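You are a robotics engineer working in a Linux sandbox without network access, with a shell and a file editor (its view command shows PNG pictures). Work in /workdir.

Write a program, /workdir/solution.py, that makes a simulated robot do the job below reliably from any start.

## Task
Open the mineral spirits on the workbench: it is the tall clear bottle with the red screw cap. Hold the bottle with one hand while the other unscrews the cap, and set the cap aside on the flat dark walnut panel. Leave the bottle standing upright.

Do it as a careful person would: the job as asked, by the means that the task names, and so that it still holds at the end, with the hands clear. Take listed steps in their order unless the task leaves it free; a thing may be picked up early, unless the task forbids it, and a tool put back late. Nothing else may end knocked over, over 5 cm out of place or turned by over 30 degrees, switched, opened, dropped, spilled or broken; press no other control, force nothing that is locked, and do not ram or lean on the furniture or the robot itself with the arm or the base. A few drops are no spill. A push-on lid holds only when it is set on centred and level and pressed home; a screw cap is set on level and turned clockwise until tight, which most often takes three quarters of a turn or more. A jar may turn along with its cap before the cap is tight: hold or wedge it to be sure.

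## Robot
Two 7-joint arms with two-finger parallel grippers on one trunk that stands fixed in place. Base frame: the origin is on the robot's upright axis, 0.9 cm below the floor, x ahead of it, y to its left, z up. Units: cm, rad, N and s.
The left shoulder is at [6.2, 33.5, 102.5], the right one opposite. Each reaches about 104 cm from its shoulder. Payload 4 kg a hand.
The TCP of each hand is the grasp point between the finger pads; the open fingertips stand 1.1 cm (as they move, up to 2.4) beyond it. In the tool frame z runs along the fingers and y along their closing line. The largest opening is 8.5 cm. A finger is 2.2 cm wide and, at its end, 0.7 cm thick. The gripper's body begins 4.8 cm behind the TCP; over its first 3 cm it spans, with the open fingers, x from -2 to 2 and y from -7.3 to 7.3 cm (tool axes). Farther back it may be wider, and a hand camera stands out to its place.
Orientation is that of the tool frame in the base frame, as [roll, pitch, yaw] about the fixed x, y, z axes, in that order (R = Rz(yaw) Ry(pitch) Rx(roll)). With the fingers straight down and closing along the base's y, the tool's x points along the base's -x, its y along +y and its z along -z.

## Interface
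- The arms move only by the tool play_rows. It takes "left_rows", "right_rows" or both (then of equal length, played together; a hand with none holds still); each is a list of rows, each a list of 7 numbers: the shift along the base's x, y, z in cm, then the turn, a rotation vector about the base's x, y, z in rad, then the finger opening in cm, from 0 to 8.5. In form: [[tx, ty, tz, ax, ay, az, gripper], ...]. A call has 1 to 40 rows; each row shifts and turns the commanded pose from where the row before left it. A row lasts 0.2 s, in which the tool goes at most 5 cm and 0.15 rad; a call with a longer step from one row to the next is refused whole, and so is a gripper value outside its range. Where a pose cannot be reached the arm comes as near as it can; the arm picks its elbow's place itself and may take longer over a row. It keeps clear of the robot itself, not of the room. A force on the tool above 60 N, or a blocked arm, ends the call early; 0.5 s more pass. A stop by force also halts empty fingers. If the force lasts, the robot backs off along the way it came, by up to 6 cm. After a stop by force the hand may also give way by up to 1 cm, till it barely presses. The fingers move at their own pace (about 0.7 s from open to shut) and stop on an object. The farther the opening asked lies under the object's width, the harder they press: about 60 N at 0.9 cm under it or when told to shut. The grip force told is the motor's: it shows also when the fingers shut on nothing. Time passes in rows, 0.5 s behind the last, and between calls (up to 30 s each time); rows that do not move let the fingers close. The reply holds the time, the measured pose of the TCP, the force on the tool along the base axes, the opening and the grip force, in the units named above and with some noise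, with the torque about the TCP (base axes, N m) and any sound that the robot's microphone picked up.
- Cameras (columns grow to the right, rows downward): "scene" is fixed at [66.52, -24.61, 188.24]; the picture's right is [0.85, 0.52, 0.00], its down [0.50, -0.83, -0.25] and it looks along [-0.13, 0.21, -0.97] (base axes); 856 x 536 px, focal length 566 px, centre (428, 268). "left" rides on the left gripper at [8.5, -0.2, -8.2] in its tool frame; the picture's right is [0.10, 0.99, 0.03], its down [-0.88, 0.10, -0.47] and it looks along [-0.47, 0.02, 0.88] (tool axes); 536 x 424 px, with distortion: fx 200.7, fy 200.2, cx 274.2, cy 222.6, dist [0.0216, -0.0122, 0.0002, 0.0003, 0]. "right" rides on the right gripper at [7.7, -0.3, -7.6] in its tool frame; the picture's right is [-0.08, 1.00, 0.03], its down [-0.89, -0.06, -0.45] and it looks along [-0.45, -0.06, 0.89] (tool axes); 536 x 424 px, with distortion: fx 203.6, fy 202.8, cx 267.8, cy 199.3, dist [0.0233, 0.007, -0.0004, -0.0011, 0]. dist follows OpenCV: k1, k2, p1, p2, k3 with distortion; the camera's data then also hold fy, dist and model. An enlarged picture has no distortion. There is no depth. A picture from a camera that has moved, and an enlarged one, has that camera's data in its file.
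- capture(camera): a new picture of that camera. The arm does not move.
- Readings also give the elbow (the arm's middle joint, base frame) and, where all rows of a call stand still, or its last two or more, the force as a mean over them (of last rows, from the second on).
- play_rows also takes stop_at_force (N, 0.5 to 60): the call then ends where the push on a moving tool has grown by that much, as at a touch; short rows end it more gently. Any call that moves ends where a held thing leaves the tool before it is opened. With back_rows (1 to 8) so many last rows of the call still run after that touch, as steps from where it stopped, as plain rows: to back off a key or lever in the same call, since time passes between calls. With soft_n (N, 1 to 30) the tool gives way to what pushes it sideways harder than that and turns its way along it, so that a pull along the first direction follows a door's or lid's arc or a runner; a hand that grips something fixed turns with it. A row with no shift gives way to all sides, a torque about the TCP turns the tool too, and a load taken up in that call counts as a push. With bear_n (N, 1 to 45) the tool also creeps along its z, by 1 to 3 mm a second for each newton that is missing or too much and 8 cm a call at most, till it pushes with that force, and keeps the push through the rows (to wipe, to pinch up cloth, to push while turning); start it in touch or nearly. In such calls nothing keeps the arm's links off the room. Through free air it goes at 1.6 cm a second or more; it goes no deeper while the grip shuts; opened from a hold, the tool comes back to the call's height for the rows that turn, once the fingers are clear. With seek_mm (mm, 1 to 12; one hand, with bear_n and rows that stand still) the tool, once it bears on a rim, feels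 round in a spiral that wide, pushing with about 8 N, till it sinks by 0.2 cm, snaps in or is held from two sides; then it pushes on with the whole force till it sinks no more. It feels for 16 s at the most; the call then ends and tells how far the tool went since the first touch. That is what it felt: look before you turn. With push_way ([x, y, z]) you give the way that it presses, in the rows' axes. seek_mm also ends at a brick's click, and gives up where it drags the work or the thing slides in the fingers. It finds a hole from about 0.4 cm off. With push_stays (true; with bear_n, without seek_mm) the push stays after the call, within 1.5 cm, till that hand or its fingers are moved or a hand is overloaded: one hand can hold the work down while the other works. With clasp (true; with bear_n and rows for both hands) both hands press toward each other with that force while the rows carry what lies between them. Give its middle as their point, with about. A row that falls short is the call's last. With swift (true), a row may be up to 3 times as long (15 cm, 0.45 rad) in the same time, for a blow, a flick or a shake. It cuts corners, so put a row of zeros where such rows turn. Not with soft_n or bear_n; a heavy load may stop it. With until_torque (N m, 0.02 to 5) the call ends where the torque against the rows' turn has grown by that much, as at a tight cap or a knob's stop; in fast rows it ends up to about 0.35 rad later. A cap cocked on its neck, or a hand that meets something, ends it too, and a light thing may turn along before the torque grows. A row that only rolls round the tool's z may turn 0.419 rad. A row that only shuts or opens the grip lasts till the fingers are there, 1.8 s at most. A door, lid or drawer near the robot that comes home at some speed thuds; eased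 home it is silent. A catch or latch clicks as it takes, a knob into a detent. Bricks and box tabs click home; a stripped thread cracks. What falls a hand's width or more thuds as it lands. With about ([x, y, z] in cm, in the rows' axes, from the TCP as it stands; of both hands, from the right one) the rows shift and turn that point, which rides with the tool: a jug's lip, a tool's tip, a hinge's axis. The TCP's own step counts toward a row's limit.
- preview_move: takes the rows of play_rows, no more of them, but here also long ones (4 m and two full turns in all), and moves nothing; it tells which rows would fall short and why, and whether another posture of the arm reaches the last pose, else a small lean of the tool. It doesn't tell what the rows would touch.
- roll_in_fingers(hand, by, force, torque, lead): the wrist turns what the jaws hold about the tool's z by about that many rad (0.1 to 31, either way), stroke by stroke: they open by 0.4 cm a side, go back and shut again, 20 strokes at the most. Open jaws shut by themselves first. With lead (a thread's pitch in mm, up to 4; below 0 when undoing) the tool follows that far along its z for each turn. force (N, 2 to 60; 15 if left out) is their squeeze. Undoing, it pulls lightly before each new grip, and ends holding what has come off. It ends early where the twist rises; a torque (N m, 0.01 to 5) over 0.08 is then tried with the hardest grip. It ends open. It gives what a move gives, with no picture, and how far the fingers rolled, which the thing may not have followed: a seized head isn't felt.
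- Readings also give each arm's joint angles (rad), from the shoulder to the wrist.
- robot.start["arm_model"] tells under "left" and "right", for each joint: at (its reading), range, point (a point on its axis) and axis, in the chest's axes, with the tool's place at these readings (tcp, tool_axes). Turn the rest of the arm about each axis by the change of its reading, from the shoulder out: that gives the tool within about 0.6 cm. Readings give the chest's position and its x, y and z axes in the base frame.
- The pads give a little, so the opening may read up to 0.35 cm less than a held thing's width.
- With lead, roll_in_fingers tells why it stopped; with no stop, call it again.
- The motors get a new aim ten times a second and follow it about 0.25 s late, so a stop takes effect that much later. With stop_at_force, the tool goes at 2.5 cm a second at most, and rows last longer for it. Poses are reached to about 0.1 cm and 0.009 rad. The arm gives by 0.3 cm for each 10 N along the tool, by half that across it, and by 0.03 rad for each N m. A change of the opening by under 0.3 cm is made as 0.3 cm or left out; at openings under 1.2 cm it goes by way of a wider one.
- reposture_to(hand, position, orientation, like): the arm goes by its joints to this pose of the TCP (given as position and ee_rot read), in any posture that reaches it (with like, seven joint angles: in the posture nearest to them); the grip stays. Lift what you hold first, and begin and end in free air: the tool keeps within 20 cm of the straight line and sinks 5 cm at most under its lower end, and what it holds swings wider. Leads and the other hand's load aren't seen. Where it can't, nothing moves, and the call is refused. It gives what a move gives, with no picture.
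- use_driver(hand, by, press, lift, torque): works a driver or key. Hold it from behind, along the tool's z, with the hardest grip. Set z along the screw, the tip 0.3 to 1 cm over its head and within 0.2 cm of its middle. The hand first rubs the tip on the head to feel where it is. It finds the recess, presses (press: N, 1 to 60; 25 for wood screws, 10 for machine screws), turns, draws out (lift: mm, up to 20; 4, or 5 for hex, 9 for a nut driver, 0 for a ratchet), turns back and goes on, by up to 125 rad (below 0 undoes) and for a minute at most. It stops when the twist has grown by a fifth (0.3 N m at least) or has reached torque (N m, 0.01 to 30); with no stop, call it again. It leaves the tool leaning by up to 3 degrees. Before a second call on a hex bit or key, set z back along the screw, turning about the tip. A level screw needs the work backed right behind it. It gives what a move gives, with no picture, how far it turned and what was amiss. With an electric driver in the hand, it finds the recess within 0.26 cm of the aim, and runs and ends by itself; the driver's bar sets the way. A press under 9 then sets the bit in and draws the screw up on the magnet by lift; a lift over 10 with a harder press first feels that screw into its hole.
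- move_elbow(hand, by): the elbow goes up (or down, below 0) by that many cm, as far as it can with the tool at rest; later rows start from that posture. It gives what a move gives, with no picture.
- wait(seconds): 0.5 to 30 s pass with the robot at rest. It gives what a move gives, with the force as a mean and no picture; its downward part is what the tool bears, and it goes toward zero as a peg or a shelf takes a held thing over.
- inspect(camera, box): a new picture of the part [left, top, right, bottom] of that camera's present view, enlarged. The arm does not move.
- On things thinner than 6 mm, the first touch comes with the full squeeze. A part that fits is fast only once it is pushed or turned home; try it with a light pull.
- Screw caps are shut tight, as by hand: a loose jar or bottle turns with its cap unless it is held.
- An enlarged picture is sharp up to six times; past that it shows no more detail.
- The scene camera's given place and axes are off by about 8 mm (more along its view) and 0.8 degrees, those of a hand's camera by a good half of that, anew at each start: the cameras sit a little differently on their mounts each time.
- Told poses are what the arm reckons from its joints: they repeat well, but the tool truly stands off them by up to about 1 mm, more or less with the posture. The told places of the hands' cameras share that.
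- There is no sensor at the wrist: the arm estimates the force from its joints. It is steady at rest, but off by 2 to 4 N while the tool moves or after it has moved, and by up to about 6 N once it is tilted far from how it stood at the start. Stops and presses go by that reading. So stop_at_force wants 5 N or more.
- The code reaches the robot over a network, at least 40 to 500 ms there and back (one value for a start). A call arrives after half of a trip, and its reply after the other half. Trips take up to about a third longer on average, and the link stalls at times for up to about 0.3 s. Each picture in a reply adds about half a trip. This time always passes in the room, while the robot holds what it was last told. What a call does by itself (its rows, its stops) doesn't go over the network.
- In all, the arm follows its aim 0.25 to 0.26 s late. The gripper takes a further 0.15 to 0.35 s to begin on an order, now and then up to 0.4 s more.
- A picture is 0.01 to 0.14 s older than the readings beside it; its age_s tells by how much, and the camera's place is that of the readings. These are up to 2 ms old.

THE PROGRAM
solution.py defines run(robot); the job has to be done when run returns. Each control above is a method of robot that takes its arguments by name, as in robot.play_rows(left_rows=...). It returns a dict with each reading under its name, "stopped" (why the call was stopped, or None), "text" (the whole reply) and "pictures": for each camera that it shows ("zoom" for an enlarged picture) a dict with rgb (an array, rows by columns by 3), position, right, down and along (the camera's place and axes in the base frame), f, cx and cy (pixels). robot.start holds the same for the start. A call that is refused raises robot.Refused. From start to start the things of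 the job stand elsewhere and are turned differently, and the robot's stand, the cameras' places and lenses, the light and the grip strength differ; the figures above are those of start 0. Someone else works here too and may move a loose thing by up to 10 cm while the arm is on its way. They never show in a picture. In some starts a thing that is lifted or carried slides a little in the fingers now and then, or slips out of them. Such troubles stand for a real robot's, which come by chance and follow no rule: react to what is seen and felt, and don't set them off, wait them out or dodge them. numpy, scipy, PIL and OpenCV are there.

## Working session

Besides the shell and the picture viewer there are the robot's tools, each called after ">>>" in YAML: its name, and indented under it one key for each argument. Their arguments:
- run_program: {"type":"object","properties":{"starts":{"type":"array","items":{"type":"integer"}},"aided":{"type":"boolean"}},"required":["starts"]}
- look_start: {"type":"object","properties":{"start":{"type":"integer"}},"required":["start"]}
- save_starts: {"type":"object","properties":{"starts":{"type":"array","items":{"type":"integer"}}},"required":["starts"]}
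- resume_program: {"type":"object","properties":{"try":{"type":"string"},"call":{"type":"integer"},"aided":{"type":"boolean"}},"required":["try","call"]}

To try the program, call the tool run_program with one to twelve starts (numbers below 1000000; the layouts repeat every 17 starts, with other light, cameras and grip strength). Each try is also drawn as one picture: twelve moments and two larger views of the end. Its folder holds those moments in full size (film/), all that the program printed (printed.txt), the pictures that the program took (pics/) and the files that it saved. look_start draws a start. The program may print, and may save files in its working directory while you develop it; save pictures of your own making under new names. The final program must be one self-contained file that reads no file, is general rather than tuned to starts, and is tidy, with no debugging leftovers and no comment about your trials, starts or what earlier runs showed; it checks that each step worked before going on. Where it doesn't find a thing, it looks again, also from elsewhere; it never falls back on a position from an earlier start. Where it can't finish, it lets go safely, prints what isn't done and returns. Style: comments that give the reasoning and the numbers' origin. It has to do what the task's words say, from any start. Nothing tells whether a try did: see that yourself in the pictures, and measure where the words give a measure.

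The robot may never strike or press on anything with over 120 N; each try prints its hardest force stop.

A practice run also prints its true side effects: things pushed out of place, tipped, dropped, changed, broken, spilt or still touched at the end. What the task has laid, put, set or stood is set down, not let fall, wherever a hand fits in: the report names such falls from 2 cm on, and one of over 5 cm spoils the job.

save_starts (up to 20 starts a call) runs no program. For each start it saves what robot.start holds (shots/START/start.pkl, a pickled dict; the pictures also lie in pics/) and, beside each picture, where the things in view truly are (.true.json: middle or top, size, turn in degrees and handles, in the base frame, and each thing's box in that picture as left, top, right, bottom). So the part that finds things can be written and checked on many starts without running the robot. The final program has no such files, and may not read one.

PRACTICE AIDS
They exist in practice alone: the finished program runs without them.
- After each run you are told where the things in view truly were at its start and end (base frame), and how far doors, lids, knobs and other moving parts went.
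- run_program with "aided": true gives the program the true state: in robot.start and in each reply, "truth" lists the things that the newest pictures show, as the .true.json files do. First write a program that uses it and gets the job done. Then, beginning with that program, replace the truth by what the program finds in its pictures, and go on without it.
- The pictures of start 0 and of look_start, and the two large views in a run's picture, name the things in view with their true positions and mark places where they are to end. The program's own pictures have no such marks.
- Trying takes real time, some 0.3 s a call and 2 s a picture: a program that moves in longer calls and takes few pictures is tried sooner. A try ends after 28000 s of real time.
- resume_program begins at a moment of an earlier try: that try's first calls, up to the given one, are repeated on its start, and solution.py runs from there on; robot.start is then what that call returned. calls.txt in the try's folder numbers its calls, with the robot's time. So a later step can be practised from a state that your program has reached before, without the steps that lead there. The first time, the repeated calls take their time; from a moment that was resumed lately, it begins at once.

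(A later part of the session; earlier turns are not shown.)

```bash
cd /workdir; cat dev/build.sh; wc -l src/*.py; cat src/a_base.py src/d_rig.py
```

```text
#!/bin/bash
cd /workdir; cat src/*.py dev/log.py $@ > solution.py; python3 -c "import ast;ast.parse(open('solution.py').read())"
  107 src/a_base.py
  182 src/b_see.py
  108 src/c_bench.py
  120 src/d_rig.py
  149 src/e_plan.py
  346 src/f_job.py
 1012 total
import contextlib
import itertools
import re

import cv2
import numpy as np
from scipy import ndimage
from scipy.optimize import least_squares
from scipy.spatial import cKDTree
from scipy.spatial.transform import Rotation

UP = np.array([0.0, 0.0, 1.0])
HANDS = ("left", "right")
SIDE = {"left": 1.0, "right": -1.0}
WIDE = 8.5          # the gripper's largest opening
CAP_RADIUS, CAP_HEIGHT = 1.75, 2.2      # usual for a litre bottle; first guesses only
CELL = 0.5          # of plans of the bench: about two pixels of a hand's camera


class Failed(Exception):
    """A step did not work, and trying it again will not help."""


class NotThere(Failed):
    """A thing is not where it was expected: look again and plan anew."""


# ------------------------------------------------------------------ geometry

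def unit(v):
    return v / np.linalg.norm(v, axis=-1, keepdims=True)


def apart(a, b):
    """Distance as seen from above."""
    return np.linalg.norm((a - b)[..., :2], axis=-1)


def turned(rotvec):
    return cv2.Rodrigues(np.asarray(rotvec, float))[0]


def turn_between(start, goal):
    return Rotation.from_matrix(goal @ start.T).as_rotvec()


def heading(azimuth):
    return np.array([np.cos(azimuth), np.sin(azimuth), 0.0])


def hand_axes(azimuth, pitch, roll=0.0):
    """Tool axes: fingers toward `azimuth` and `pitch` below level, camera on top."""
    z = heading(azimuth) * np.cos(pitch) - UP * np.sin(pitch)
    y = heading(azimuth - np.pi / 2)
    return np.c_[np.cross(y, z), y, z] @ turned(UP * roll)


class Arm:
    """Kinematics of one arm, from the model in robot.start."""

    # Elbow up and all rolling joints mid-range: the camera is then on top.
    EASY = np.array([0.4, 0.3, 0.0, 1.7, 0.0, 0.0, 0.0])

    def __init__(self, start, hand):
        model = start["arm_model"][hand]
        axes, origin = np.array(start["chest axes"]), np.array(start["chest position"])
        self.at, self.range = np.array(model["at"]), np.array(model["range"])
        self.points = np.array(model["point"]) @ axes + origin
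        self.axes = unit(np.array(model["axis"]) @ axes)
        self.tcp = np.array(model["tcp"]) @ axes + origin
        self.tool = (np.array(model["tool_axes"]) @ axes).T
        shoulder, elbow, wrist = self.points[[1, 3, 5]]
        self.shoulder = np.r_[self.points[0, :2], shoulder[2]]
        self.length = np.linalg.norm(elbow - shoulder) + np.linalg.norm(wrist - elbow)
        self.hand_length = np.linalg.norm(self.tcp - wrist)

    def forward(self, joints):
        rot, shift, points, axes = np.eye(3), np.zeros(3), [], []
        for point, axis, angle in zip(self.points, self.axes, joints - self.at):
            points.append(rot @ point + shift)
            axes.append(rot @ axis)
            step = turned(axes[-1] * angle)
            rot, shift = step @ rot, step @ (shift - points[-1]) + points[-1]
        return rot @ self.tcp + shift, rot @ self.tool, np.array(points), np.array(axes)

    def posture(self, place, rot):
        """Joint angles near EASY for this pose, by damped least squares."""
        joints = self.EASY.copy()
        for _ in range(60):
            tcp, tool, points, axes = self.forward(joints)
            miss = np.r_[(place - tcp) / self.hand_length, turn_between(tool, rot)]
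            if np.linalg.norm(miss) < 1e-3:
                break
            jac = np.c_[np.cross(axes, tcp - points) / self.hand_length, axes].T
            step = jac.T @ np.linalg.solve(jac @ jac.T + 0.003 * np.eye(6), miss)
            joints = np.clip(joints + step * min(1.0, 0.3 / np.abs(step).max()), *self.range.T)
        return joints

    def azimuth_to(self, place):
        return np.arctan2(place[1] - self.shoulder[1], place[0] - self.shoulder[0])

    def reaches(self, place, rot):
        """Whether the elbow stays off both its ends (fully bent, the wrist is 24 cm out)."""
        span = np.linalg.norm(place - rot[:, 2] * self.hand_length - self.shoulder)
        return 28.0 < span < self.length - 0.8




# -------------------------------------------------------------------- motion

class Rig:
    """Absolute moves on top of the robot's relative rows, and its cameras."""

    def __init__(self, robot):
        self.robot = robot
        self.readings = dict(robot.start)
        self.arm = {hand: Arm(robot.start, hand) for hand in HANDS}
        self.first_pose = {hand: self.pose(hand) for hand in HANDS}
        # Rows add to the commanded pose, not to the measured one, so it is tracked here.
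        self.aim = dict(self.first_pose)
        self.asked = {hand: WIDE for hand in HANDS}
        # Error of each camera on its bracket (shift and turn, in its own axes).
        self.mount = {camera: np.zeros(6) for camera in HANDS + ("scene",)}

    def pose(self, hand):
        return (np.array(self.readings[hand + "_position"]),
                Rotation.from_euler("xyz", self.readings[hand + "_ee_rot"]).as_matrix())

    def azimuth(self, hand):
        fingers = self.aim[hand][1][:, 2]
        return np.arctan2(fingers[1], fingers[0])

    def opening(self, hand):
        return self.readings[hand + "_opening"]

    def squeeze(self, hand):
        return self.readings[hand + "_finger_force"]

    def line(self, hand, place, rot=None, step=3.0):
        """Poses on the straight way there, in steps well inside a row's 5 cm and 0.15 rad."""
        start, start_rot = self.aim[hand]
        turn = np.zeros(3) if rot is None else turn_between(start_rot, rot)
        count = int(max(np.linalg.norm(place - start) / step, np.linalg.norm(turn) / 0.11)) + 1
        return [(start + (place - start) * k / count, turned(turn * k / count) @ start_rot)
                for k in range(1, count + 1)]

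    def follow(self, hand, poses, **options):
        """One row for each pose. Returns why the hand stopped early, or None."""
        while poses:
            poses, rows = self.line(hand, *poses[0]) + poses[1:], []
            for place, rot in poses[:40]:
                before, self.aim[hand] = self.aim[hand], (place, rot)
                rows.append([*place - before[0], *turn_between(before[1], rot), self.asked[hand]])
            reply = self.robot.play_rows(**{hand + "_rows": np.array(rows).tolist()}, **options)
            self.readings.update(reply)
            why, done = reply["stopped"], len(rows)
            if why or "out of reach" in reply["text"]:
                self.aim = {each: self.pose(each) for each in HANDS}
                # A loss in the other hand ends the call too; the job sees to that hand itself.
                loss = re.search(rf"row (\d+) \((?!{hand})\w+ hand\): the held thing left", str(why))
                if not loss:
                    return why or "out of reach"
                done = int(loss[1]) - 1
            poses = poses[done:]
        return None

    def move(self, hand, place, rot=None, step=3.0, **options):
        """A move through free air, which has to arrive."""
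        why = self.follow(hand, self.line(hand, place, rot, step), **options)
        if why and np.linalg.norm(self.pose(hand)[0] - place) > 1.0:
            raise Failed(f"the {hand} hand did not get there: {why}")

    def feel(self, hand, shift):
        """A slow move that ends at a touch, twice the force reading's noise. Returns whether it did."""
        way = self.line(hand, self.aim[hand][0] + shift, step=0.25)
        return "force" in str(self.follow(hand, way, stop_at_force=8.0))

    def touch_down(self, hand, shift):
        """Sinks till a touch. The force reading can jump in free air, so only one that repeats counts."""
        lowest, level = self.aim[hand][0] + shift, np.inf
        while self.feel(hand, lowest - self.aim[hand][0]):
            before, level = level, self.aim[hand][0][2]
            LOG("touch", level)
            if before - level < 0.5:
                return True
        return False

    def fingers(self, hand, opening):
        self.asked[hand] = min(opening, WIDE)
        pose = self.aim[hand]
        if self.follow(hand, [pose]):       # a wall that gives way can pass for a loss
            self.follow(hand, [pose])

    def wait(self, seconds):
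        self.readings.update(self.robot.wait(seconds=seconds))

    def travel(self, hand, place, rot):
        """A long way through free air: by the joints into the easy posture, else straight and warily."""
        for higher in (0.0, 1.0, 2.0):
            goal = place + higher * UP
            with contextlib.suppress(self.robot.Refused):
                self.readings.update(self.robot.reposture_to(
                    hand=hand, position=goal.tolist(),
                    orientation=Rotation.from_matrix(rot).as_euler("xyz").tolist(),
                    like=self.arm[hand].posture(goal, rot).tolist()))
                self.aim[hand] = self.pose(hand)
                if not self.readings["stopped"]:
                    return
        self.move(hand, place, rot, stop_at_force=15.0)

    def view(self, camera):
        return View(self.robot.capture(camera=camera)["pictures"][camera], self.mount[camera])

    def views(self):
        return [self.view(camera) for camera in self.mount]

    def close_up(self, hand, point):
        """An enlarged picture round `point` from this hand's camera."""
        # The camera rides with the tool, so the first picture tells the pixel.
        (place, rot), (first_place, first_rot) = self.pose(hand), self.first_pose[hand]
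        first = View(self.robot.start["pictures"][hand])
        half = np.array([57, 45])       # enlarges 4.7 times, under the 6 that stay sharp
        pixel = np.clip(first.project(first_place + first_rot @ rot.T @ (point - place)),
                        half, first.size - half).astype(int)
        reply = self.robot.inspect(camera=hand, box=np.r_[pixel - half, pixel + half].tolist())
        return View(reply["pictures"]["zoom"], self.mount[hand])
```

```bash
cd /workdir; cat src/f_job.py
```

```text
# ------------------------------------------------------------------- the job

HOLDER, TURNER = "right", "left"
# Where a hand waits with its camera on the bench: ahead, outward, height, turn inward.
# The second one is well aside, out of the other arm's way.
LOOKOUTS = ((50.0, 24.0, 136.0, 0.35), (48.0, 42.0, 134.0, 0.35), (56.0, 17.0, 137.0, 0.0))
# Once its seal is broken the thin bottle dents at about 20 N, and the fingers can
# overshoot as they close. Half a step of them adds up to 5 N, so they stop at 3.5.
HOLD_FORCE = 3.5
FINGER_STEP = 0.32      # just over the least change that the gripper makes
ROUND_CAP = 5.8         # an opening that leaves 1 cm on each side of the cap
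LEAD = 0.4 / (2 * np.pi)        # a bottle thread rises about 4 mm a turn
THREAD = 5.0            # rad: the three quarters of a turn that a cap takes, and a little for slip
# A freed cap that is turned while half lifted catches on the thread again. So the turning
# hand sinks by a little more than its own error, which keeps the cap on its seat with 2 N.
SINK = 0.15


class Job:
    """The steps of the job, and what has been found out about the bench."""

    def __init__(self, rig):
        self.rig = rig
        self.top = None         # middle of the cap's top, as it sat on the bottle
        self.radius = CAP_RADIUS
        self.width = WIDE       # the opening of fingers shut on the cap
        self.bench = self.panel = self.others = None
        self.other_reds = []    # red things that are not the cap
        self.stand_off = None   # the holding hand's way out, while it is at the bottle

    def rise(self, hand, pose):
        """Takes the hand over this pose and all that stands on the bench, as near as the arm allows."""
        self.rig.follow(hand, self.rig.line(hand, *above(self.rig.arm[hand], *pose)))

    def park(self, hand, lookout=LOOKOUTS[0]):
        rig = self.rig
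        if rig.aim[hand][0][2] < CLEAR:
            self.rise(hand, rig.aim[hand])
        goal = np.array(lookout[:3]) * [1, SIDE[hand], 1]
        if np.linalg.norm(rig.aim[hand][0] - goal) > 3.0:
            rig.travel(hand, goal, hand_axes(-lookout[3] * SIDE[hand], 0.7))

    def overview(self, lookout):
        for hand in HANDS:
            self.park(hand, lookout)
        return self.rig.views()

    def map_others(self, views, cap):
        """Notes what stands on the bench besides bottle, cap and panel."""
        points = clutter(views, self.bench, self.top[2])
        self.others = cKDTree(points[(apart(points, self.top) > 7.0) & (apart(points, cap) > 4.0)
                                     & (self.panel.outside(points) > 2.0)])

    def survey(self, lookout):
        views = self.overview(lookout)
        reds = red_caps(views)
        # A bottle's height over a workbench, and where both hands reach.
        caps = [red for red in reds if 45 < red[0] < 110 and abs(red[1]) < 45 and 95 < red[2] < 130]
        if not caps:
            raise NotThere("no red cap is in sight")
        self.top = caps[0]
        self.other_reds = [red for red in reds if red is not self.top]
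        self.bench = bench_height(views, self.top)
        self.panel = find_panel(views, self.bench)
        if not self.panel:
            raise NotThere("the walnut panel is not in sight")
        self.map_others(views, self.top)
        LOG("survey", self.top, self.bench, self.other_reds)

    def sight(self, top):
        view = self.rig.close_up(TURNER, top - 0.5 * UP)
        planes = outline_planes(view, top - UP * CAP_HEIGHT / 2)
        if planes is None:
            raise NotThere("the cap is not where it was")
        return view, planes

    def look(self, hand, top, azimuth, pitch, roll=0.0, distance=10.0):
        for lower in np.arange(0.0, pitch, 0.05):       # a flatter hand reaches farther
            pose = look_pose(top, azimuth, pitch - lower, roll, distance)
            if self.rig.arm[hand].reaches(*pose):
                break
        self.rig.move(hand, *pose)

    def approach(self, hand, top, azimuth, pitch):
        """Comes near the cap, yet clear of it if it was moved meanwhile, and finds its top anew."""
        self.look(hand, top, azimuth, pitch, distance=16.0)
        for red in red_caps(self.rig.views()):
            if np.linalg.norm(red - top) < 3.5:
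                return red
        raise NotThere("the cap is not where it was")

    def measure_cap(self):
        """Top and radius of the cap to about a millimetre, from close-ups by the turning hand.

        Rolling the hand shows how its camera really sits on the bracket, so that is fitted too.
        The hand ends on its own side of the bottle, and leaves the rest to the other one.
        """
        azimuth = self.rig.arm[TURNER].azimuth_to(self.top)
        top, sights = self.approach(TURNER, self.top, azimuth, 0.6), []
        for turn, roll in ((0.35, 0.9), (0.35, -0.9), (-0.35, -0.9), (-0.35, 0.9), (-0.35, 0.0)):
            self.look(TURNER, top, azimuth + turn, 0.6, roll)
            sights.append(self.sight(top))
        self.top, radius, mount, error = fit_cap(sights, top, CAP_RADIUS,
                                                 [2, 2, 2, 0.5] + [0.45] * 3 + [0.008] * 3)
        LOG("fit", self.top, self.top - top, radius, error)
        if error > 0.15:
            raise NotThere("the close-ups of the cap do not agree")
        self.radius, self.rig.mount[TURNER] = radius, self.rig.mount[TURNER] + mount

    def check_cap(self, allowed):
        """The cap's place by one more close-up, which must lie within `allowed` of the last."""
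        top, _, _, error = fit_cap([self.sight(self.top)], self.top, self.radius,
                                   [2, 2] + [1e-4] * 8)
        LOG("check", top - self.top, error)
        if error > 0.15 or apart(top, self.top) > allowed:
            raise NotThere("the bottle has moved")
        return top

    def squeeze_bottle(self, force):
        """Closes the holding hand step by step, till it presses with at least this force."""
        rig = self.rig
        while rig.squeeze(HOLDER) < force:
            opening = rig.asked[HOLDER]
            if opening < 5.0:
                raise NotThere("the fingers did not meet the bottle")
            if rig.squeeze(HOLDER) > 0.5:       # in touch: half a step, by way of a wider opening
                rig.fingers(HOLDER, opening + FINGER_STEP)
                opening += FINGER_STEP / 2
            rig.fingers(HOLDER, opening - FINGER_STEP)
            rig.wait(1.0)       # the force takes a moment to settle

    def bottle_wall(self):
        """The label between the holding fingers, unrolled, without the bands that run all round."""
        place, rot = self.rig.pose(HOLDER)
        radius = self.rig.opening(HOLDER) / 2
        angle, height = np.meshgrid(np.arange(-3, 3, 0.1) / radius, np.arange(-3.5, 3, 0.1))
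        wall = place + np.dstack([height, radius * np.sin(angle), -radius * np.cos(angle)]) @ rot.T
        view = self.rig.view(HOLDER)
        strip = view.sample(view.log_colour()[..., 0], wall)
        LOG("wall", IM=view.sample(view.rgb, wall))
        return strip - strip.mean(1, keepdims=True)

    def grip_bottle(self):
        """Comes down beside the bottle and in round it, while the other hand watches the cap."""
        rig = self.rig
        # Seen from the bottle, an open hand at the stand-off takes up 1 rad.
        place, azimuth = plan_hold(rig.arm[HOLDER], self.top, self.bench,
                                   rig.azimuth(TURNER) + 1.15, self.others)
        rot = hand_axes(azimuth, 0.05)
        stand_off = place - STAND_OFF * heading(azimuth)
        rig.travel(HOLDER, np.r_[stand_off[:2], self.top[2] + 8.0], rot)
        for back in (STAND_OFF, 9.5, 6.5, 0.0):
            self.check_cap(0.3)
            self.stand_off = stand_off
            rig.move(HOLDER, place - back * heading(azimuth), rot, step=2.0 if back else 0.7)
        self.check_cap(0.5)
        self.squeeze_bottle(HOLD_FORCE)
        self.top = self.check_cap(0.8)
        LOG("held", azimuth)

    def hold_bottle(self):
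        for lookout in LOOKOUTS * 2:
            try:
                self.survey(lookout)
                self.measure_cap()
                self.grip_bottle()
                return
            except NotThere as why:
                print(f"Looking again: {why}.")
                self.leave_bottle()
        raise Failed("the things were not found")

    def holds_cap(self, hand):
        return self.rig.squeeze(hand) > 3.0 and 1.5 < self.rig.opening(hand) < 2 * self.radius + 0.8

    def pinch_cap(self, hand):
        """Half the full force: enough once the cap is loose, and it doesn't shoot a sliding one away."""
        self.rig.fingers(hand, self.width - 0.4)

    def lift_cap(self):
        """Lifts the cap off the neck. Where it stays, or the bottle comes too, goes back and returns False."""
        rig = self.rig
        seat, wall = rig.aim[TURNER][0], self.bottle_wall()
        resisted = rig.feel(TURNER, 4.0 * UP)
        if not resisted and self.holds_cap(TURNER) and alike(wall, self.bottle_wall(), 12):
            return True
        LOG("not off", rig.aim[TURNER][0] - seat)
        if self.holds_cap(TURNER):
            rig.move(TURNER, seat, step=0.25)
        return False

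    def unscrew(self):
        """Stroke by stroke, anticlockwise from above, till the cap can be lifted off."""
        rig, undone, force = self.rig, 0.0, 0.6 * HOLD_FORCE
        # The holding hand's camera stands up beside the neck, and needs 0.6 rad.
        pitch, first, last = plan_strokes(rig.arm[TURNER], self.top, rig.azimuth(HOLDER) - 0.6, self.others)
        LOG("plan", pitch, first, last)
        # A stroke goes in parts of 0.3 rad at most, so that a bottle that turns along is soon seen.
        pauses, part = np.linspace(first, last, int((last - first) / 0.31) + 2, retstep=True)
        rig.asked[TURNER] = ROUND_CAP
        rig.move(TURNER, *cap_grip(self.top + 4.0 * UP, first, pitch))
        for _ in range(int(4 * THREAD / (last - first))):
            rig.move(TURNER, *cap_grip(self.top, first, pitch), step=1.0)
            LOG("miss", rig.pose(TURNER)[0] - rig.aim[TURNER][0])
            self.squeeze_bottle(force)
            if undone < 1.0:
                rig.fingers(TURNER, 2 * self.radius - 1.3)      # the full force, while it may be tight
                self.width = min(self.width, rig.opening(TURNER))
            else:
                self.pinch_cap(TURNER)
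            if not self.holds_cap(TURNER):
                if undone > THREAD / 2:     # it slipped as it was lifted; the next step looks for it
                    return
                raise Failed("the fingers did not close on the cap")
            wall = self.bottle_wall()
            for azimuth in pauses[1:]:
                rig.move(TURNER, *cap_grip(self.top - SINK * UP, azimuth, pitch))
                stayed = alike(wall, self.bottle_wall(), 5)
                if stayed:
                    undone += part
                    self.top = self.top + (undone < THREAD) * LEAD * part * UP
                # Late on, it is rather a freed cap that takes the bottle along, by catching on its neck.
                if undone > (THREAD if stayed else THREAD / 2) and self.lift_cap():
                    return
                if not stayed:
                    print("The bottle turned with its cap: holding it harder.")
                    force = min(rig.squeeze(HOLDER) + 3.0, 4 * HOLD_FORCE)
                    break
            rig.fingers(TURNER, ROUND_CAP)
        raise Failed("the cap does not come off")

    def leave_bottle(self):
        rig = self.rig
        if self.stand_off is not None:
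            rig.fingers(HOLDER, WIDE)
            rig.move(HOLDER, self.stand_off, step=0.8)
            self.stand_off = None
            LOG("let go")
            self.park(HOLDER, LOOKOUTS[1])

    def set_down(self, hand, depth):
        """Lowers the cap till it rests, and lets it go. Returns whether it was held till then."""
        rig = self.rig
        hover = rig.aim[hand][0]
        rests, held = rig.touch_down(hand, -depth * UP), self.holds_cap(hand)
        if held and not rests:
            raise Failed("the cap found nothing to rest on")
        rig.fingers(hand, ROUND_CAP + 0.7)
        rig.move(hand, hover, step=1.5)
        return held

    def carry_cap(self, hand):
        """Takes the cap to the panel and sets it down. Returns whether it stayed in the fingers."""
        rig, things = self.rig, (self.panel, bottle_shell(self.top, self.bench), self.others)
        way = plan_carry(rig.arm[hand], rig.aim[hand], *things)
        if not way:
            self.park(hand)
            way = plan_carry(rig.arm[hand], rig.aim[hand], *things)
        if not way:
            raise Failed("there is no free way to the panel")
        why = rig.follow(hand, way)
        LOG("carried", why)
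        if not self.holds_cap(hand):
            return False
        if why and self.panel.outside(rig.aim[hand][0]) > -3.0:
            raise Failed(f"the cap did not get to the panel: {why}")
        return self.set_down(hand, 2 * HOVER)

    def find_loose_cap(self):
        for lookout in LOOKOUTS:
            views = self.overview(lookout)
            caps = [red for red in red_caps(views) if abs(red[2] - self.bench - 3.0) < 7.0
                    and all(apart(red, other) > 3.0 for other in self.other_reds)]
            LOG("loose", caps)
            if caps:
                self.panel = find_panel(views, self.bench, self.panel) or self.panel
                top = min(caps, key=lambda cap: self.panel.outside(cap) > 0)    # one on it goes first
                self.map_others(views, top)
                return top
        raise Failed("the cap is not in sight on the bench")

    def pick_cap(self, top):
        """Takes up the cap where it fell. Returns the hand that did."""
        rig = self.rig
        hand, azimuth, pitch = plan_pick(rig.arm, top, self.panel,
                                         bottle_shell(self.top, self.bench), self.others)
        LOG("pick", hand, azimuth, pitch)
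        self.park(HOLDER if hand == TURNER else TURNER, LOOKOUTS[1])
        rig.asked[hand] = ROUND_CAP
        self.rise(hand, look_pose(top, azimuth, pitch, distance=16.0))
        place, rot = cap_grip(self.approach(hand, top, azimuth, pitch), azimuth, pitch)
        LOG("near", place)
        # The place is least sure along the camera's line of sight: the bench itself ends that line.
        sight = 4.0 * hand_axes(azimuth, pitch + 0.3)[:, 2]
        rig.move(hand, place - sight, rot)
        if rig.touch_down(hand, 2 * sight):
            rig.move(hand, rig.aim[hand][0] + 0.7 * UP)     # the fingers lengthen as they close
        for under in (0.4, 1.1, 1.8):       # a cap on its side can be narrower
            rig.fingers(hand, self.width - under)
            if self.holds_cap(hand):
                break
        rig.follow(hand, rig.line(hand, place + (HOVER + 2.0) * UP, step=1.0))
        return hand

    def put_cap_aside(self):
        hand = TURNER
        self.panel = find_panel(self.rig.views(), self.bench, self.panel) or self.panel
        for _ in range(6):
            laid = self.holds_cap(hand) and self.carry_cap(hand)
            self.park(hand)
            top = self.find_loose_cap()
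            LOG("edge", self.panel.outside(top))
            if laid and self.panel.outside(top) < -self.radius:
                return
            print("The cap is not set down on the panel yet: taking it up again.")
            with contextlib.suppress(NotThere):
                hand = self.pick_cap(top)
        raise Failed("the cap does not stay in the fingers")

    def let_go(self):
        """Ends safely: sets a held cap down where it is, frees the bottle and clears the bench."""
        troubles = contextlib.suppress(Failed, self.rig.robot.Refused)
        for hand in HANDS:
            with troubles:
                if self.holds_cap(hand):
                    self.set_down(hand, 35.0)
        with troubles:
            self.leave_bottle()
            for hand in HANDS:
                self.park(hand)


def run(robot):
    job = Job(Rig(robot))
    steps = [("hold the bottle", job.hold_bottle), ("unscrew the cap", job.unscrew),
             ("let go of the bottle", job.leave_bottle), ("set the cap on the panel", job.put_cap_aside)]
    for index, (_, step) in enumerate(steps):
        try:
            step()
        except (Failed, robot.Refused) as why:
            print(f"Stopped, as {why}. Not done:", ", ".join(name for name, _ in steps[index:]))
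            job.let_go()
            return
    print("Done: the bottle is open and its cap lies on the walnut panel.")
```

```bash
cd /workdir; cat src/b_see.py src/c_bench.py
```

```text
# -------------------------------------------------------------------- seeing

class View:
    """A picture with its camera; `mount` corrects the camera's told place and axes."""

    def __init__(self, picture, mount=np.zeros(6)):
        self.picture = picture
        self.rgb = np.asarray(picture["rgb"])
        told = np.array([picture["right"], picture["down"], picture["along"]]).T
        self.position = np.array(picture["position"]) + told @ mount[:3]
        self.axes = told @ turned(mount[3:])
        self.focal = np.array([picture["f"], picture.get("fy", picture["f"])])
        self.centre = np.array([picture["cx"], picture["cy"]])
        self.dist = np.array(picture.get("dist", np.zeros(5)))
        self.size = np.array(self.rgb.shape[1::-1])

    def distorted(self, flat):
        k1, k2, p1, p2, k3 = self.dist
        x, y = flat[..., 0], flat[..., 1]
        r2 = np.minimum(x * x + y * y, 4.0)     # the lens model ends at the picture's corners
        gain = 1 + r2 * (k1 + r2 * (k2 + r2 * k3))
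        return np.stack([x * gain + 2 * p1 * x * y + p2 * (r2 + 2 * x * x),
                         y * gain + 2 * p2 * x * y + p1 * (r2 + 2 * y * y)], -1)

    def project(self, points):
        local = (points - self.position) @ self.axes
        flat = np.clip(local[..., :2] / np.maximum(local[..., 2:], 1e-3), -5, 5)
        return self.distorted(flat) * self.focal + self.centre

    def rays(self, pixels):
        seen = (np.asarray(pixels, float) - self.centre) / self.focal
        flat = seen
        for _ in range(5):
            flat = flat + seen - self.distorted(flat)
        return unit(np.concatenate([flat, np.ones_like(flat[..., :1])], -1) @ self.axes.T)

    def shows(self, points):
        pixels = self.project(points)
        return ((pixels > 1) & (pixels < self.size - 1)).all(-1)

    def sample(self, image, points):
        """Values of `image` at a grid of points in the room."""
        pixels = (self.project(points) - 0.5).astype(np.float32)    # pixel k spans k to k + 1
        return cv2.remap(image, pixels, None, cv2.INTER_LINEAR, borderMode=cv2.BORDER_REPLICATE)

    def redness(self):
        """About 0.8 on the cap, under 0.35 on wood, under 0.55 on the pegboard."""
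        red, green, blue = cv2.split(cv2.GaussianBlur(self.rgb.astype(np.float32), (0, 0), 0.7))
        orange = np.maximum(green - blue, 0) / 2
        return (red - np.maximum(green, blue) - orange) / (red + 15)

    def log_colour(self):
        """Brightness and two colour ratios, as logarithms: light and colour cast only add."""
        red, green, blue = cv2.split(np.log(self.rgb.astype(np.float32) + 8))
        return cv2.GaussianBlur(cv2.merge([green, red - green, green - blue]), (0, 0), 1.0)


def red_spots(view):
    """Compact red patches, each as (ray through its middle, angular radius, roundness)."""
    spots = []
    outlines, _ = cv2.findContours((view.redness() > 0.45).astype(np.uint8),
                                   cv2.RETR_EXTERNAL, cv2.CHAIN_APPROX_NONE)
    for outline in outlines:
        hull = cv2.convexHull(outline)      # the hull closes the gaps that highlights leave
        if len(hull) < 5 or cv2.contourArea(hull) < 10:
            continue
        rays = view.rays(hull[:, 0] + 0.5)
        # Seen straight on, so that the wide lens does not stretch it.
        along = unit(rays.mean(0))
        across = unit(np.cross(along, view.axes[:, 1]))
        frame = np.c_[across, np.cross(along, across)]
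        flat = (1000 * rays @ frame / (rays @ along)[:, None]).astype(np.float32)
        m = cv2.moments(flat)
        if m["m00"] < 1:
            continue
        short, long = np.linalg.eigvalsh([[m["mu20"], m["mu11"]], [m["mu11"], m["mu02"]]])
        middle = along + frame @ [m["m10"], m["m01"]] / m["m00"] / 1000
        radius = np.sqrt(m["m00"] / np.pi) / 1000 + 1.3 / view.focal[0]     # blur eats a pixel or so
        if short > 0.3 * long:
            spots.append((unit(middle), radius, np.sqrt(short / long)))
    return spots


def slack(distance):
    """How far a ray may pass its target: the cameras are off by up to 8 mm and 0.8 degrees."""
    return 0.3 + 0.015 * distance


def crossing(sights):
    """The point nearest to the rays of these (view, spot) pairs; near views count more."""
    terms = [(np.eye(3) - np.outer(ray, ray)) / slack(CAP_RADIUS / angle) ** 2
             for _, (ray, angle, _) in sights]
    return np.linalg.lstsq(sum(terms), sum(term @ view.position for term, (view, _) in zip(terms, sights)),
                           rcond=None)[0]


def red_caps(views):
    """Tops of the round red things of a cap's size that two views or more agree on, best first."""
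    sights = [(view, spot) for view in views for spot in red_spots(view)]
    found = []
    for one, other in itertools.combinations(sights, 2):
        if one[0] is other[0]:
            continue
        point, agreeing = crossing([one, other]), {}
        for index, (view, (ray, angle, roundness)) in enumerate(sights):
            offset = point - view.position
            miss = np.linalg.norm(np.cross(offset, ray)) / slack(np.linalg.norm(offset))
            # With the band under it, a cap's outline is 2.6 to 5.6 cm across.
            if miss < 2.5 and 1.3 < angle * (offset @ ray) < 2.8:
                agreeing[view] = max(agreeing.get(view, (0, 0)), (roundness - 0.1 * miss, index))
        if len(agreeing) > 1:
            scores, members = zip(*agreeing.values())
            found.append((sum(scores), members))
    caps, used = [], set()
    for _, members in sorted(found, reverse=True):
        if used.isdisjoint(members):
            used.update(members)
            caps.append(crossing([sights[index] for index in members]) + UP * CAP_HEIGHT / 2)
    return caps


def outline_planes(view, middle):
    """Outward normals of the planes through the camera that touch the red patch at `middle`.

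    They come from the local slope of the outline, so a red thing behind the cap
    spoils only its own stretch of it.
    """
    redness = cv2.GaussianBlur(view.redness(), (0, 0), 1.2)
    pixel = view.project(middle)
    reach = 2.0 * view.focal[0] / ((middle - view.position) @ view.axes[:, 2])
    rows, columns = np.indices(redness.shape)
    core = (np.hypot(columns - pixel[0], rows - pixel[1]) < reach) & (redness > 0.45)
    if core.sum() < 0.5 * reach ** 2:
        return None
    patches, _ = ndimage.label(redness > 0.66 * np.median(redness[core]))
    patch = patches == np.bincount(patches[core & (patches > 0)]).argmax()
    outline = max(cv2.findContours(patch.astype(np.uint8), cv2.RETR_EXTERNAL,
                                   cv2.CHAIN_APPROX_NONE)[0], key=len)[:, 0].astype(float)
    outline = ndimage.gaussian_filter1d(outline, len(outline) / 120, axis=0, mode="wrap") + 0.5
    rays = view.rays(outline[np.linspace(0, len(outline), 90, endpoint=False).astype(int)])
    normals = unit(np.cross(rays, np.roll(rays, 1, axis=0)))
    return -normals * np.sign(normals @ rays.mean(0))[:, None]


def touch_error(normals, origin, top, radius):
    """How far an upright cap pokes through each of these planes (cm)."""
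    rounding = 0.1 * radius     # of its upper edge
    return (normals @ (top - origin) + (radius - rounding) * np.hypot(*normals[:, :2].T)
            + rounding * (1 - normals[:, 2]))


def fit_cap(sights, top, radius, free):
    """Fits the cap's top and radius, and a further camera correction, to (view, planes) pairs.

    `free` tells how far top (3), radius and correction (6) may stray from what is given.
    Only the sides and the top count: below the cap a red band blurs its end.
    Returns them with the worst view's median error.
    """
    sights = [(view, planes[planes[:, 2] > -0.03]) for view, planes in sights]
    given, free = np.r_[top, radius, np.zeros(6)], np.asarray(free)

    def errors(scaled):
        x = given + scaled * free
        return [touch_error(planes @ (view.axes @ turned(x[7:]) @ view.axes.T).T,
                            view.position + view.axes @ x[4:7], x[:3], x[3])
                for view, planes in sights]

    scaled = np.zeros(10)
    for tolerance in (1.0, 0.3, 0.1, 0.05):     # stray stretches of outline fade out step by step
        weights = [1 / np.sqrt(len(e) * (1 + (e / tolerance) ** 4)) for e in errors(scaled)]
        # A view as a whole is good to about 0.3 mm, as the told poses are.
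        scaled = least_squares(lambda s: np.r_[np.concatenate(
            [e * w for e, w in zip(errors(s), weights)]) / 0.03, s], scaled).x
    x = given + scaled * free
    return x[:3], x[3], x[4:], max(np.median(np.abs(e)) for e in errors(scaled))


def alike(before, after, play):
    """Whether two strips of the bottle's wall, in 1 mm pixels, show the same print within `play` mm."""
    match = cv2.matchTemplate(after, before[play:-play, play:-play], cv2.TM_CCOEFF_NORMED).max()
    LOG("alike", match)
    return match > 0.7

def plan_grid(height, cell=CELL):
    """Points of a level plane over all that the arms reach ahead of the robot."""
    xs, ys = np.meshgrid(np.arange(40, 130, cell), np.arange(-60, 60, cell), indexing="ij")
    return np.dstack([xs, ys, np.full(xs.shape, height)])


def bench_height(views, top):
    """The level, a bottle's height under its top, at which the views' textures agree best."""
    images = [view.log_colour() * np.float32([1, 3, 2]) for view in views]

    def agreement(height):
        grid, plans = plan_grid(height, 1.0), []
        for view, image in zip(views, images):
            plan = view.sample(image, grid)
            plan = cv2.GaussianBlur(plan, (0, 0), 0.8) - cv2.GaussianBlur(plan, (0, 0), 2.5)
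            contrast = np.sqrt(cv2.GaussianBlur((plan * plan).sum(-1), (0, 0), 3.0) + 0.001)
            plans.append(plan * (view.shows(grid) / contrast)[..., None])
        return sum((a * b).sum() for a, b in itertools.combinations(plans, 2))

    return max(top[2] - np.arange(17.0, 34.0, 0.5), key=agreement)


def wood_plan(view, height):
    """Plan of the bench: its colours less those of the bare top there, and where it is wood."""
    grid = plan_grid(height)
    plan, shown = view.sample(view.log_colour(), grid), view.shows(grid)
    # The top is the one large bright yellowish surface; floor and walls are grey.
    warmth = plan @ [0.3, 1.0, 1.0]
    plan = off = plan - np.median(plan[shown & (warmth > np.percentile(warmth[shown], 65))], axis=0)
    x, y = (grid[..., 0] - 80) / 40, grid[..., 1] / 40
    terms = np.dstack([np.ones_like(x), x, y, x * x, x * y, y * y])
    grain = np.array([0.12, 0.03, 0.05])
    for spread in (2.0, 1.5, 1.0):      # the light changes smoothly over it, and not by much
        bare = shown & (np.abs(off) < spread * grain).all(-1)
        light = terms @ np.linalg.lstsq(terms[bare], plan[bare], rcond=None)[0]
        off = plan - np.clip(light, -grain * [3, 1, 1], grain)
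    wood = shown & ((off > [-0.7, -0.06, -0.13]) & (off < [0.25, 0.25, 0.2])).all(-1)
    return off, wood


class Panel:
    """An oblong on the bench: its middle, the way it lies, and its half length and width."""

    def __init__(self, middle, angle, length):
        self.middle, self.axes = middle, turned(UP * angle)[:2, :2]
        self.half = np.array([1.0, 0.54]) * length      # such a board is about half as wide as long

    def outside(self, points):
        """How far these points lie beyond its edge, as seen from above (below 0: over it)."""
        return (np.abs((points[..., :2] - self.middle[:2]) @ self.axes) - self.half).max(-1)

    def point(self, share):
        """The point at this share of the way from its middle to one end."""
        return self.middle + np.r_[self.axes[:, 0], 0.0] * self.half[0] * share


def find_panel(views, bench, last=None):
    """The walnut panel, or None: the oblong of wood darker and redder than the top all round it.

    Without the `last` sight of it, two views must agree. Near that sight one is
    enough, so an arm may then block the others.
    """
    grid = plan_grid(bench + 1.0)
    walnut, woods, shown = 0.0, 0, 0
    for view in views:
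        off, wood = wood_plan(view, bench + 1.0)
        walnut = walnut + wood * np.clip(np.minimum(-off[..., 0] / 0.08, off[..., 1] / 0.04), 0, 1)
        woods, shown = woods + wood, shown + view.shows(grid)
    walnut = (walnut / (np.maximum(woods, 1) if last else np.maximum(shown, 2))).astype(np.float32)
    possible = apart(grid, last.middle) < 12.0 if last else True    # things move by 10 cm at most
    window = np.dstack(np.mgrid[-50:51, -50:51]) * CELL
    best, panel = 0.35, None
    for angle, length in itertools.product(np.arange(0, np.pi, np.pi / 36),
                                           [last.half[0]] if last else range(11, 17)):
        outside = Panel(np.zeros(3), angle, length).outside(window)
        inner, rim = outside < 0, (outside > 0) & (outside < 3.5)
        score = possible * cv2.filter2D(walnut, -1, inner / inner.sum() - rim / rim.sum(),
                                        borderType=cv2.BORDER_CONSTANT)
        if score.max() > best:
            best = score.max()
            panel = Panel(grid[np.unravel_index(score.argmax(), score.shape)], angle, length)
    LOG("panel", best, panel and panel.middle, panel and panel.half, IM=walnut)
    return panel


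def clutter(views, bench, tallest):
    """Points that fill what stands on the bench: past them no camera sees its wood."""
    grid = plan_grid(bench)
    woods = [ndimage.binary_opening(wood & (off[..., 2] > -0.08), iterations=2)
             for off, wood in (wood_plan(view, bench) for view in views)]
    patches, _ = ndimage.label(sum(woods) > 1)
    top = np.argwhere(patches == np.bincount(patches[patches > 0], minlength=2).argmax())
    hull = cv2.convexHull(top[:, ::-1].astype(np.int32))
    inside = cv2.fillConvexPoly(np.zeros(patches.shape, np.uint8), hull, 1)
    standing = ndimage.binary_erosion(inside, iterations=6)     # the edges are unsure
    points = []
    for height in np.arange(bench + 2.0, tallest, 1.5):
        level = plan_grid(height)
        for view, wood in zip(views, woods):
            ends = view.position + (level - view.position) * (bench - view.position[2]) / (height - view.position[2])
            cells = np.moveaxis(ends - grid[0, 0], -1, 0)[:2] / CELL
            standing &= ndimage.map_coordinates(wood, cells, order=0) == 0
        if not points:      # nothing stands on a foot under 2.5 cm wide: such specks are noise
            standing = ndimage.binary_opening(standing, iterations=2)
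        points.append(level[standing])
    return np.vstack(points)
```

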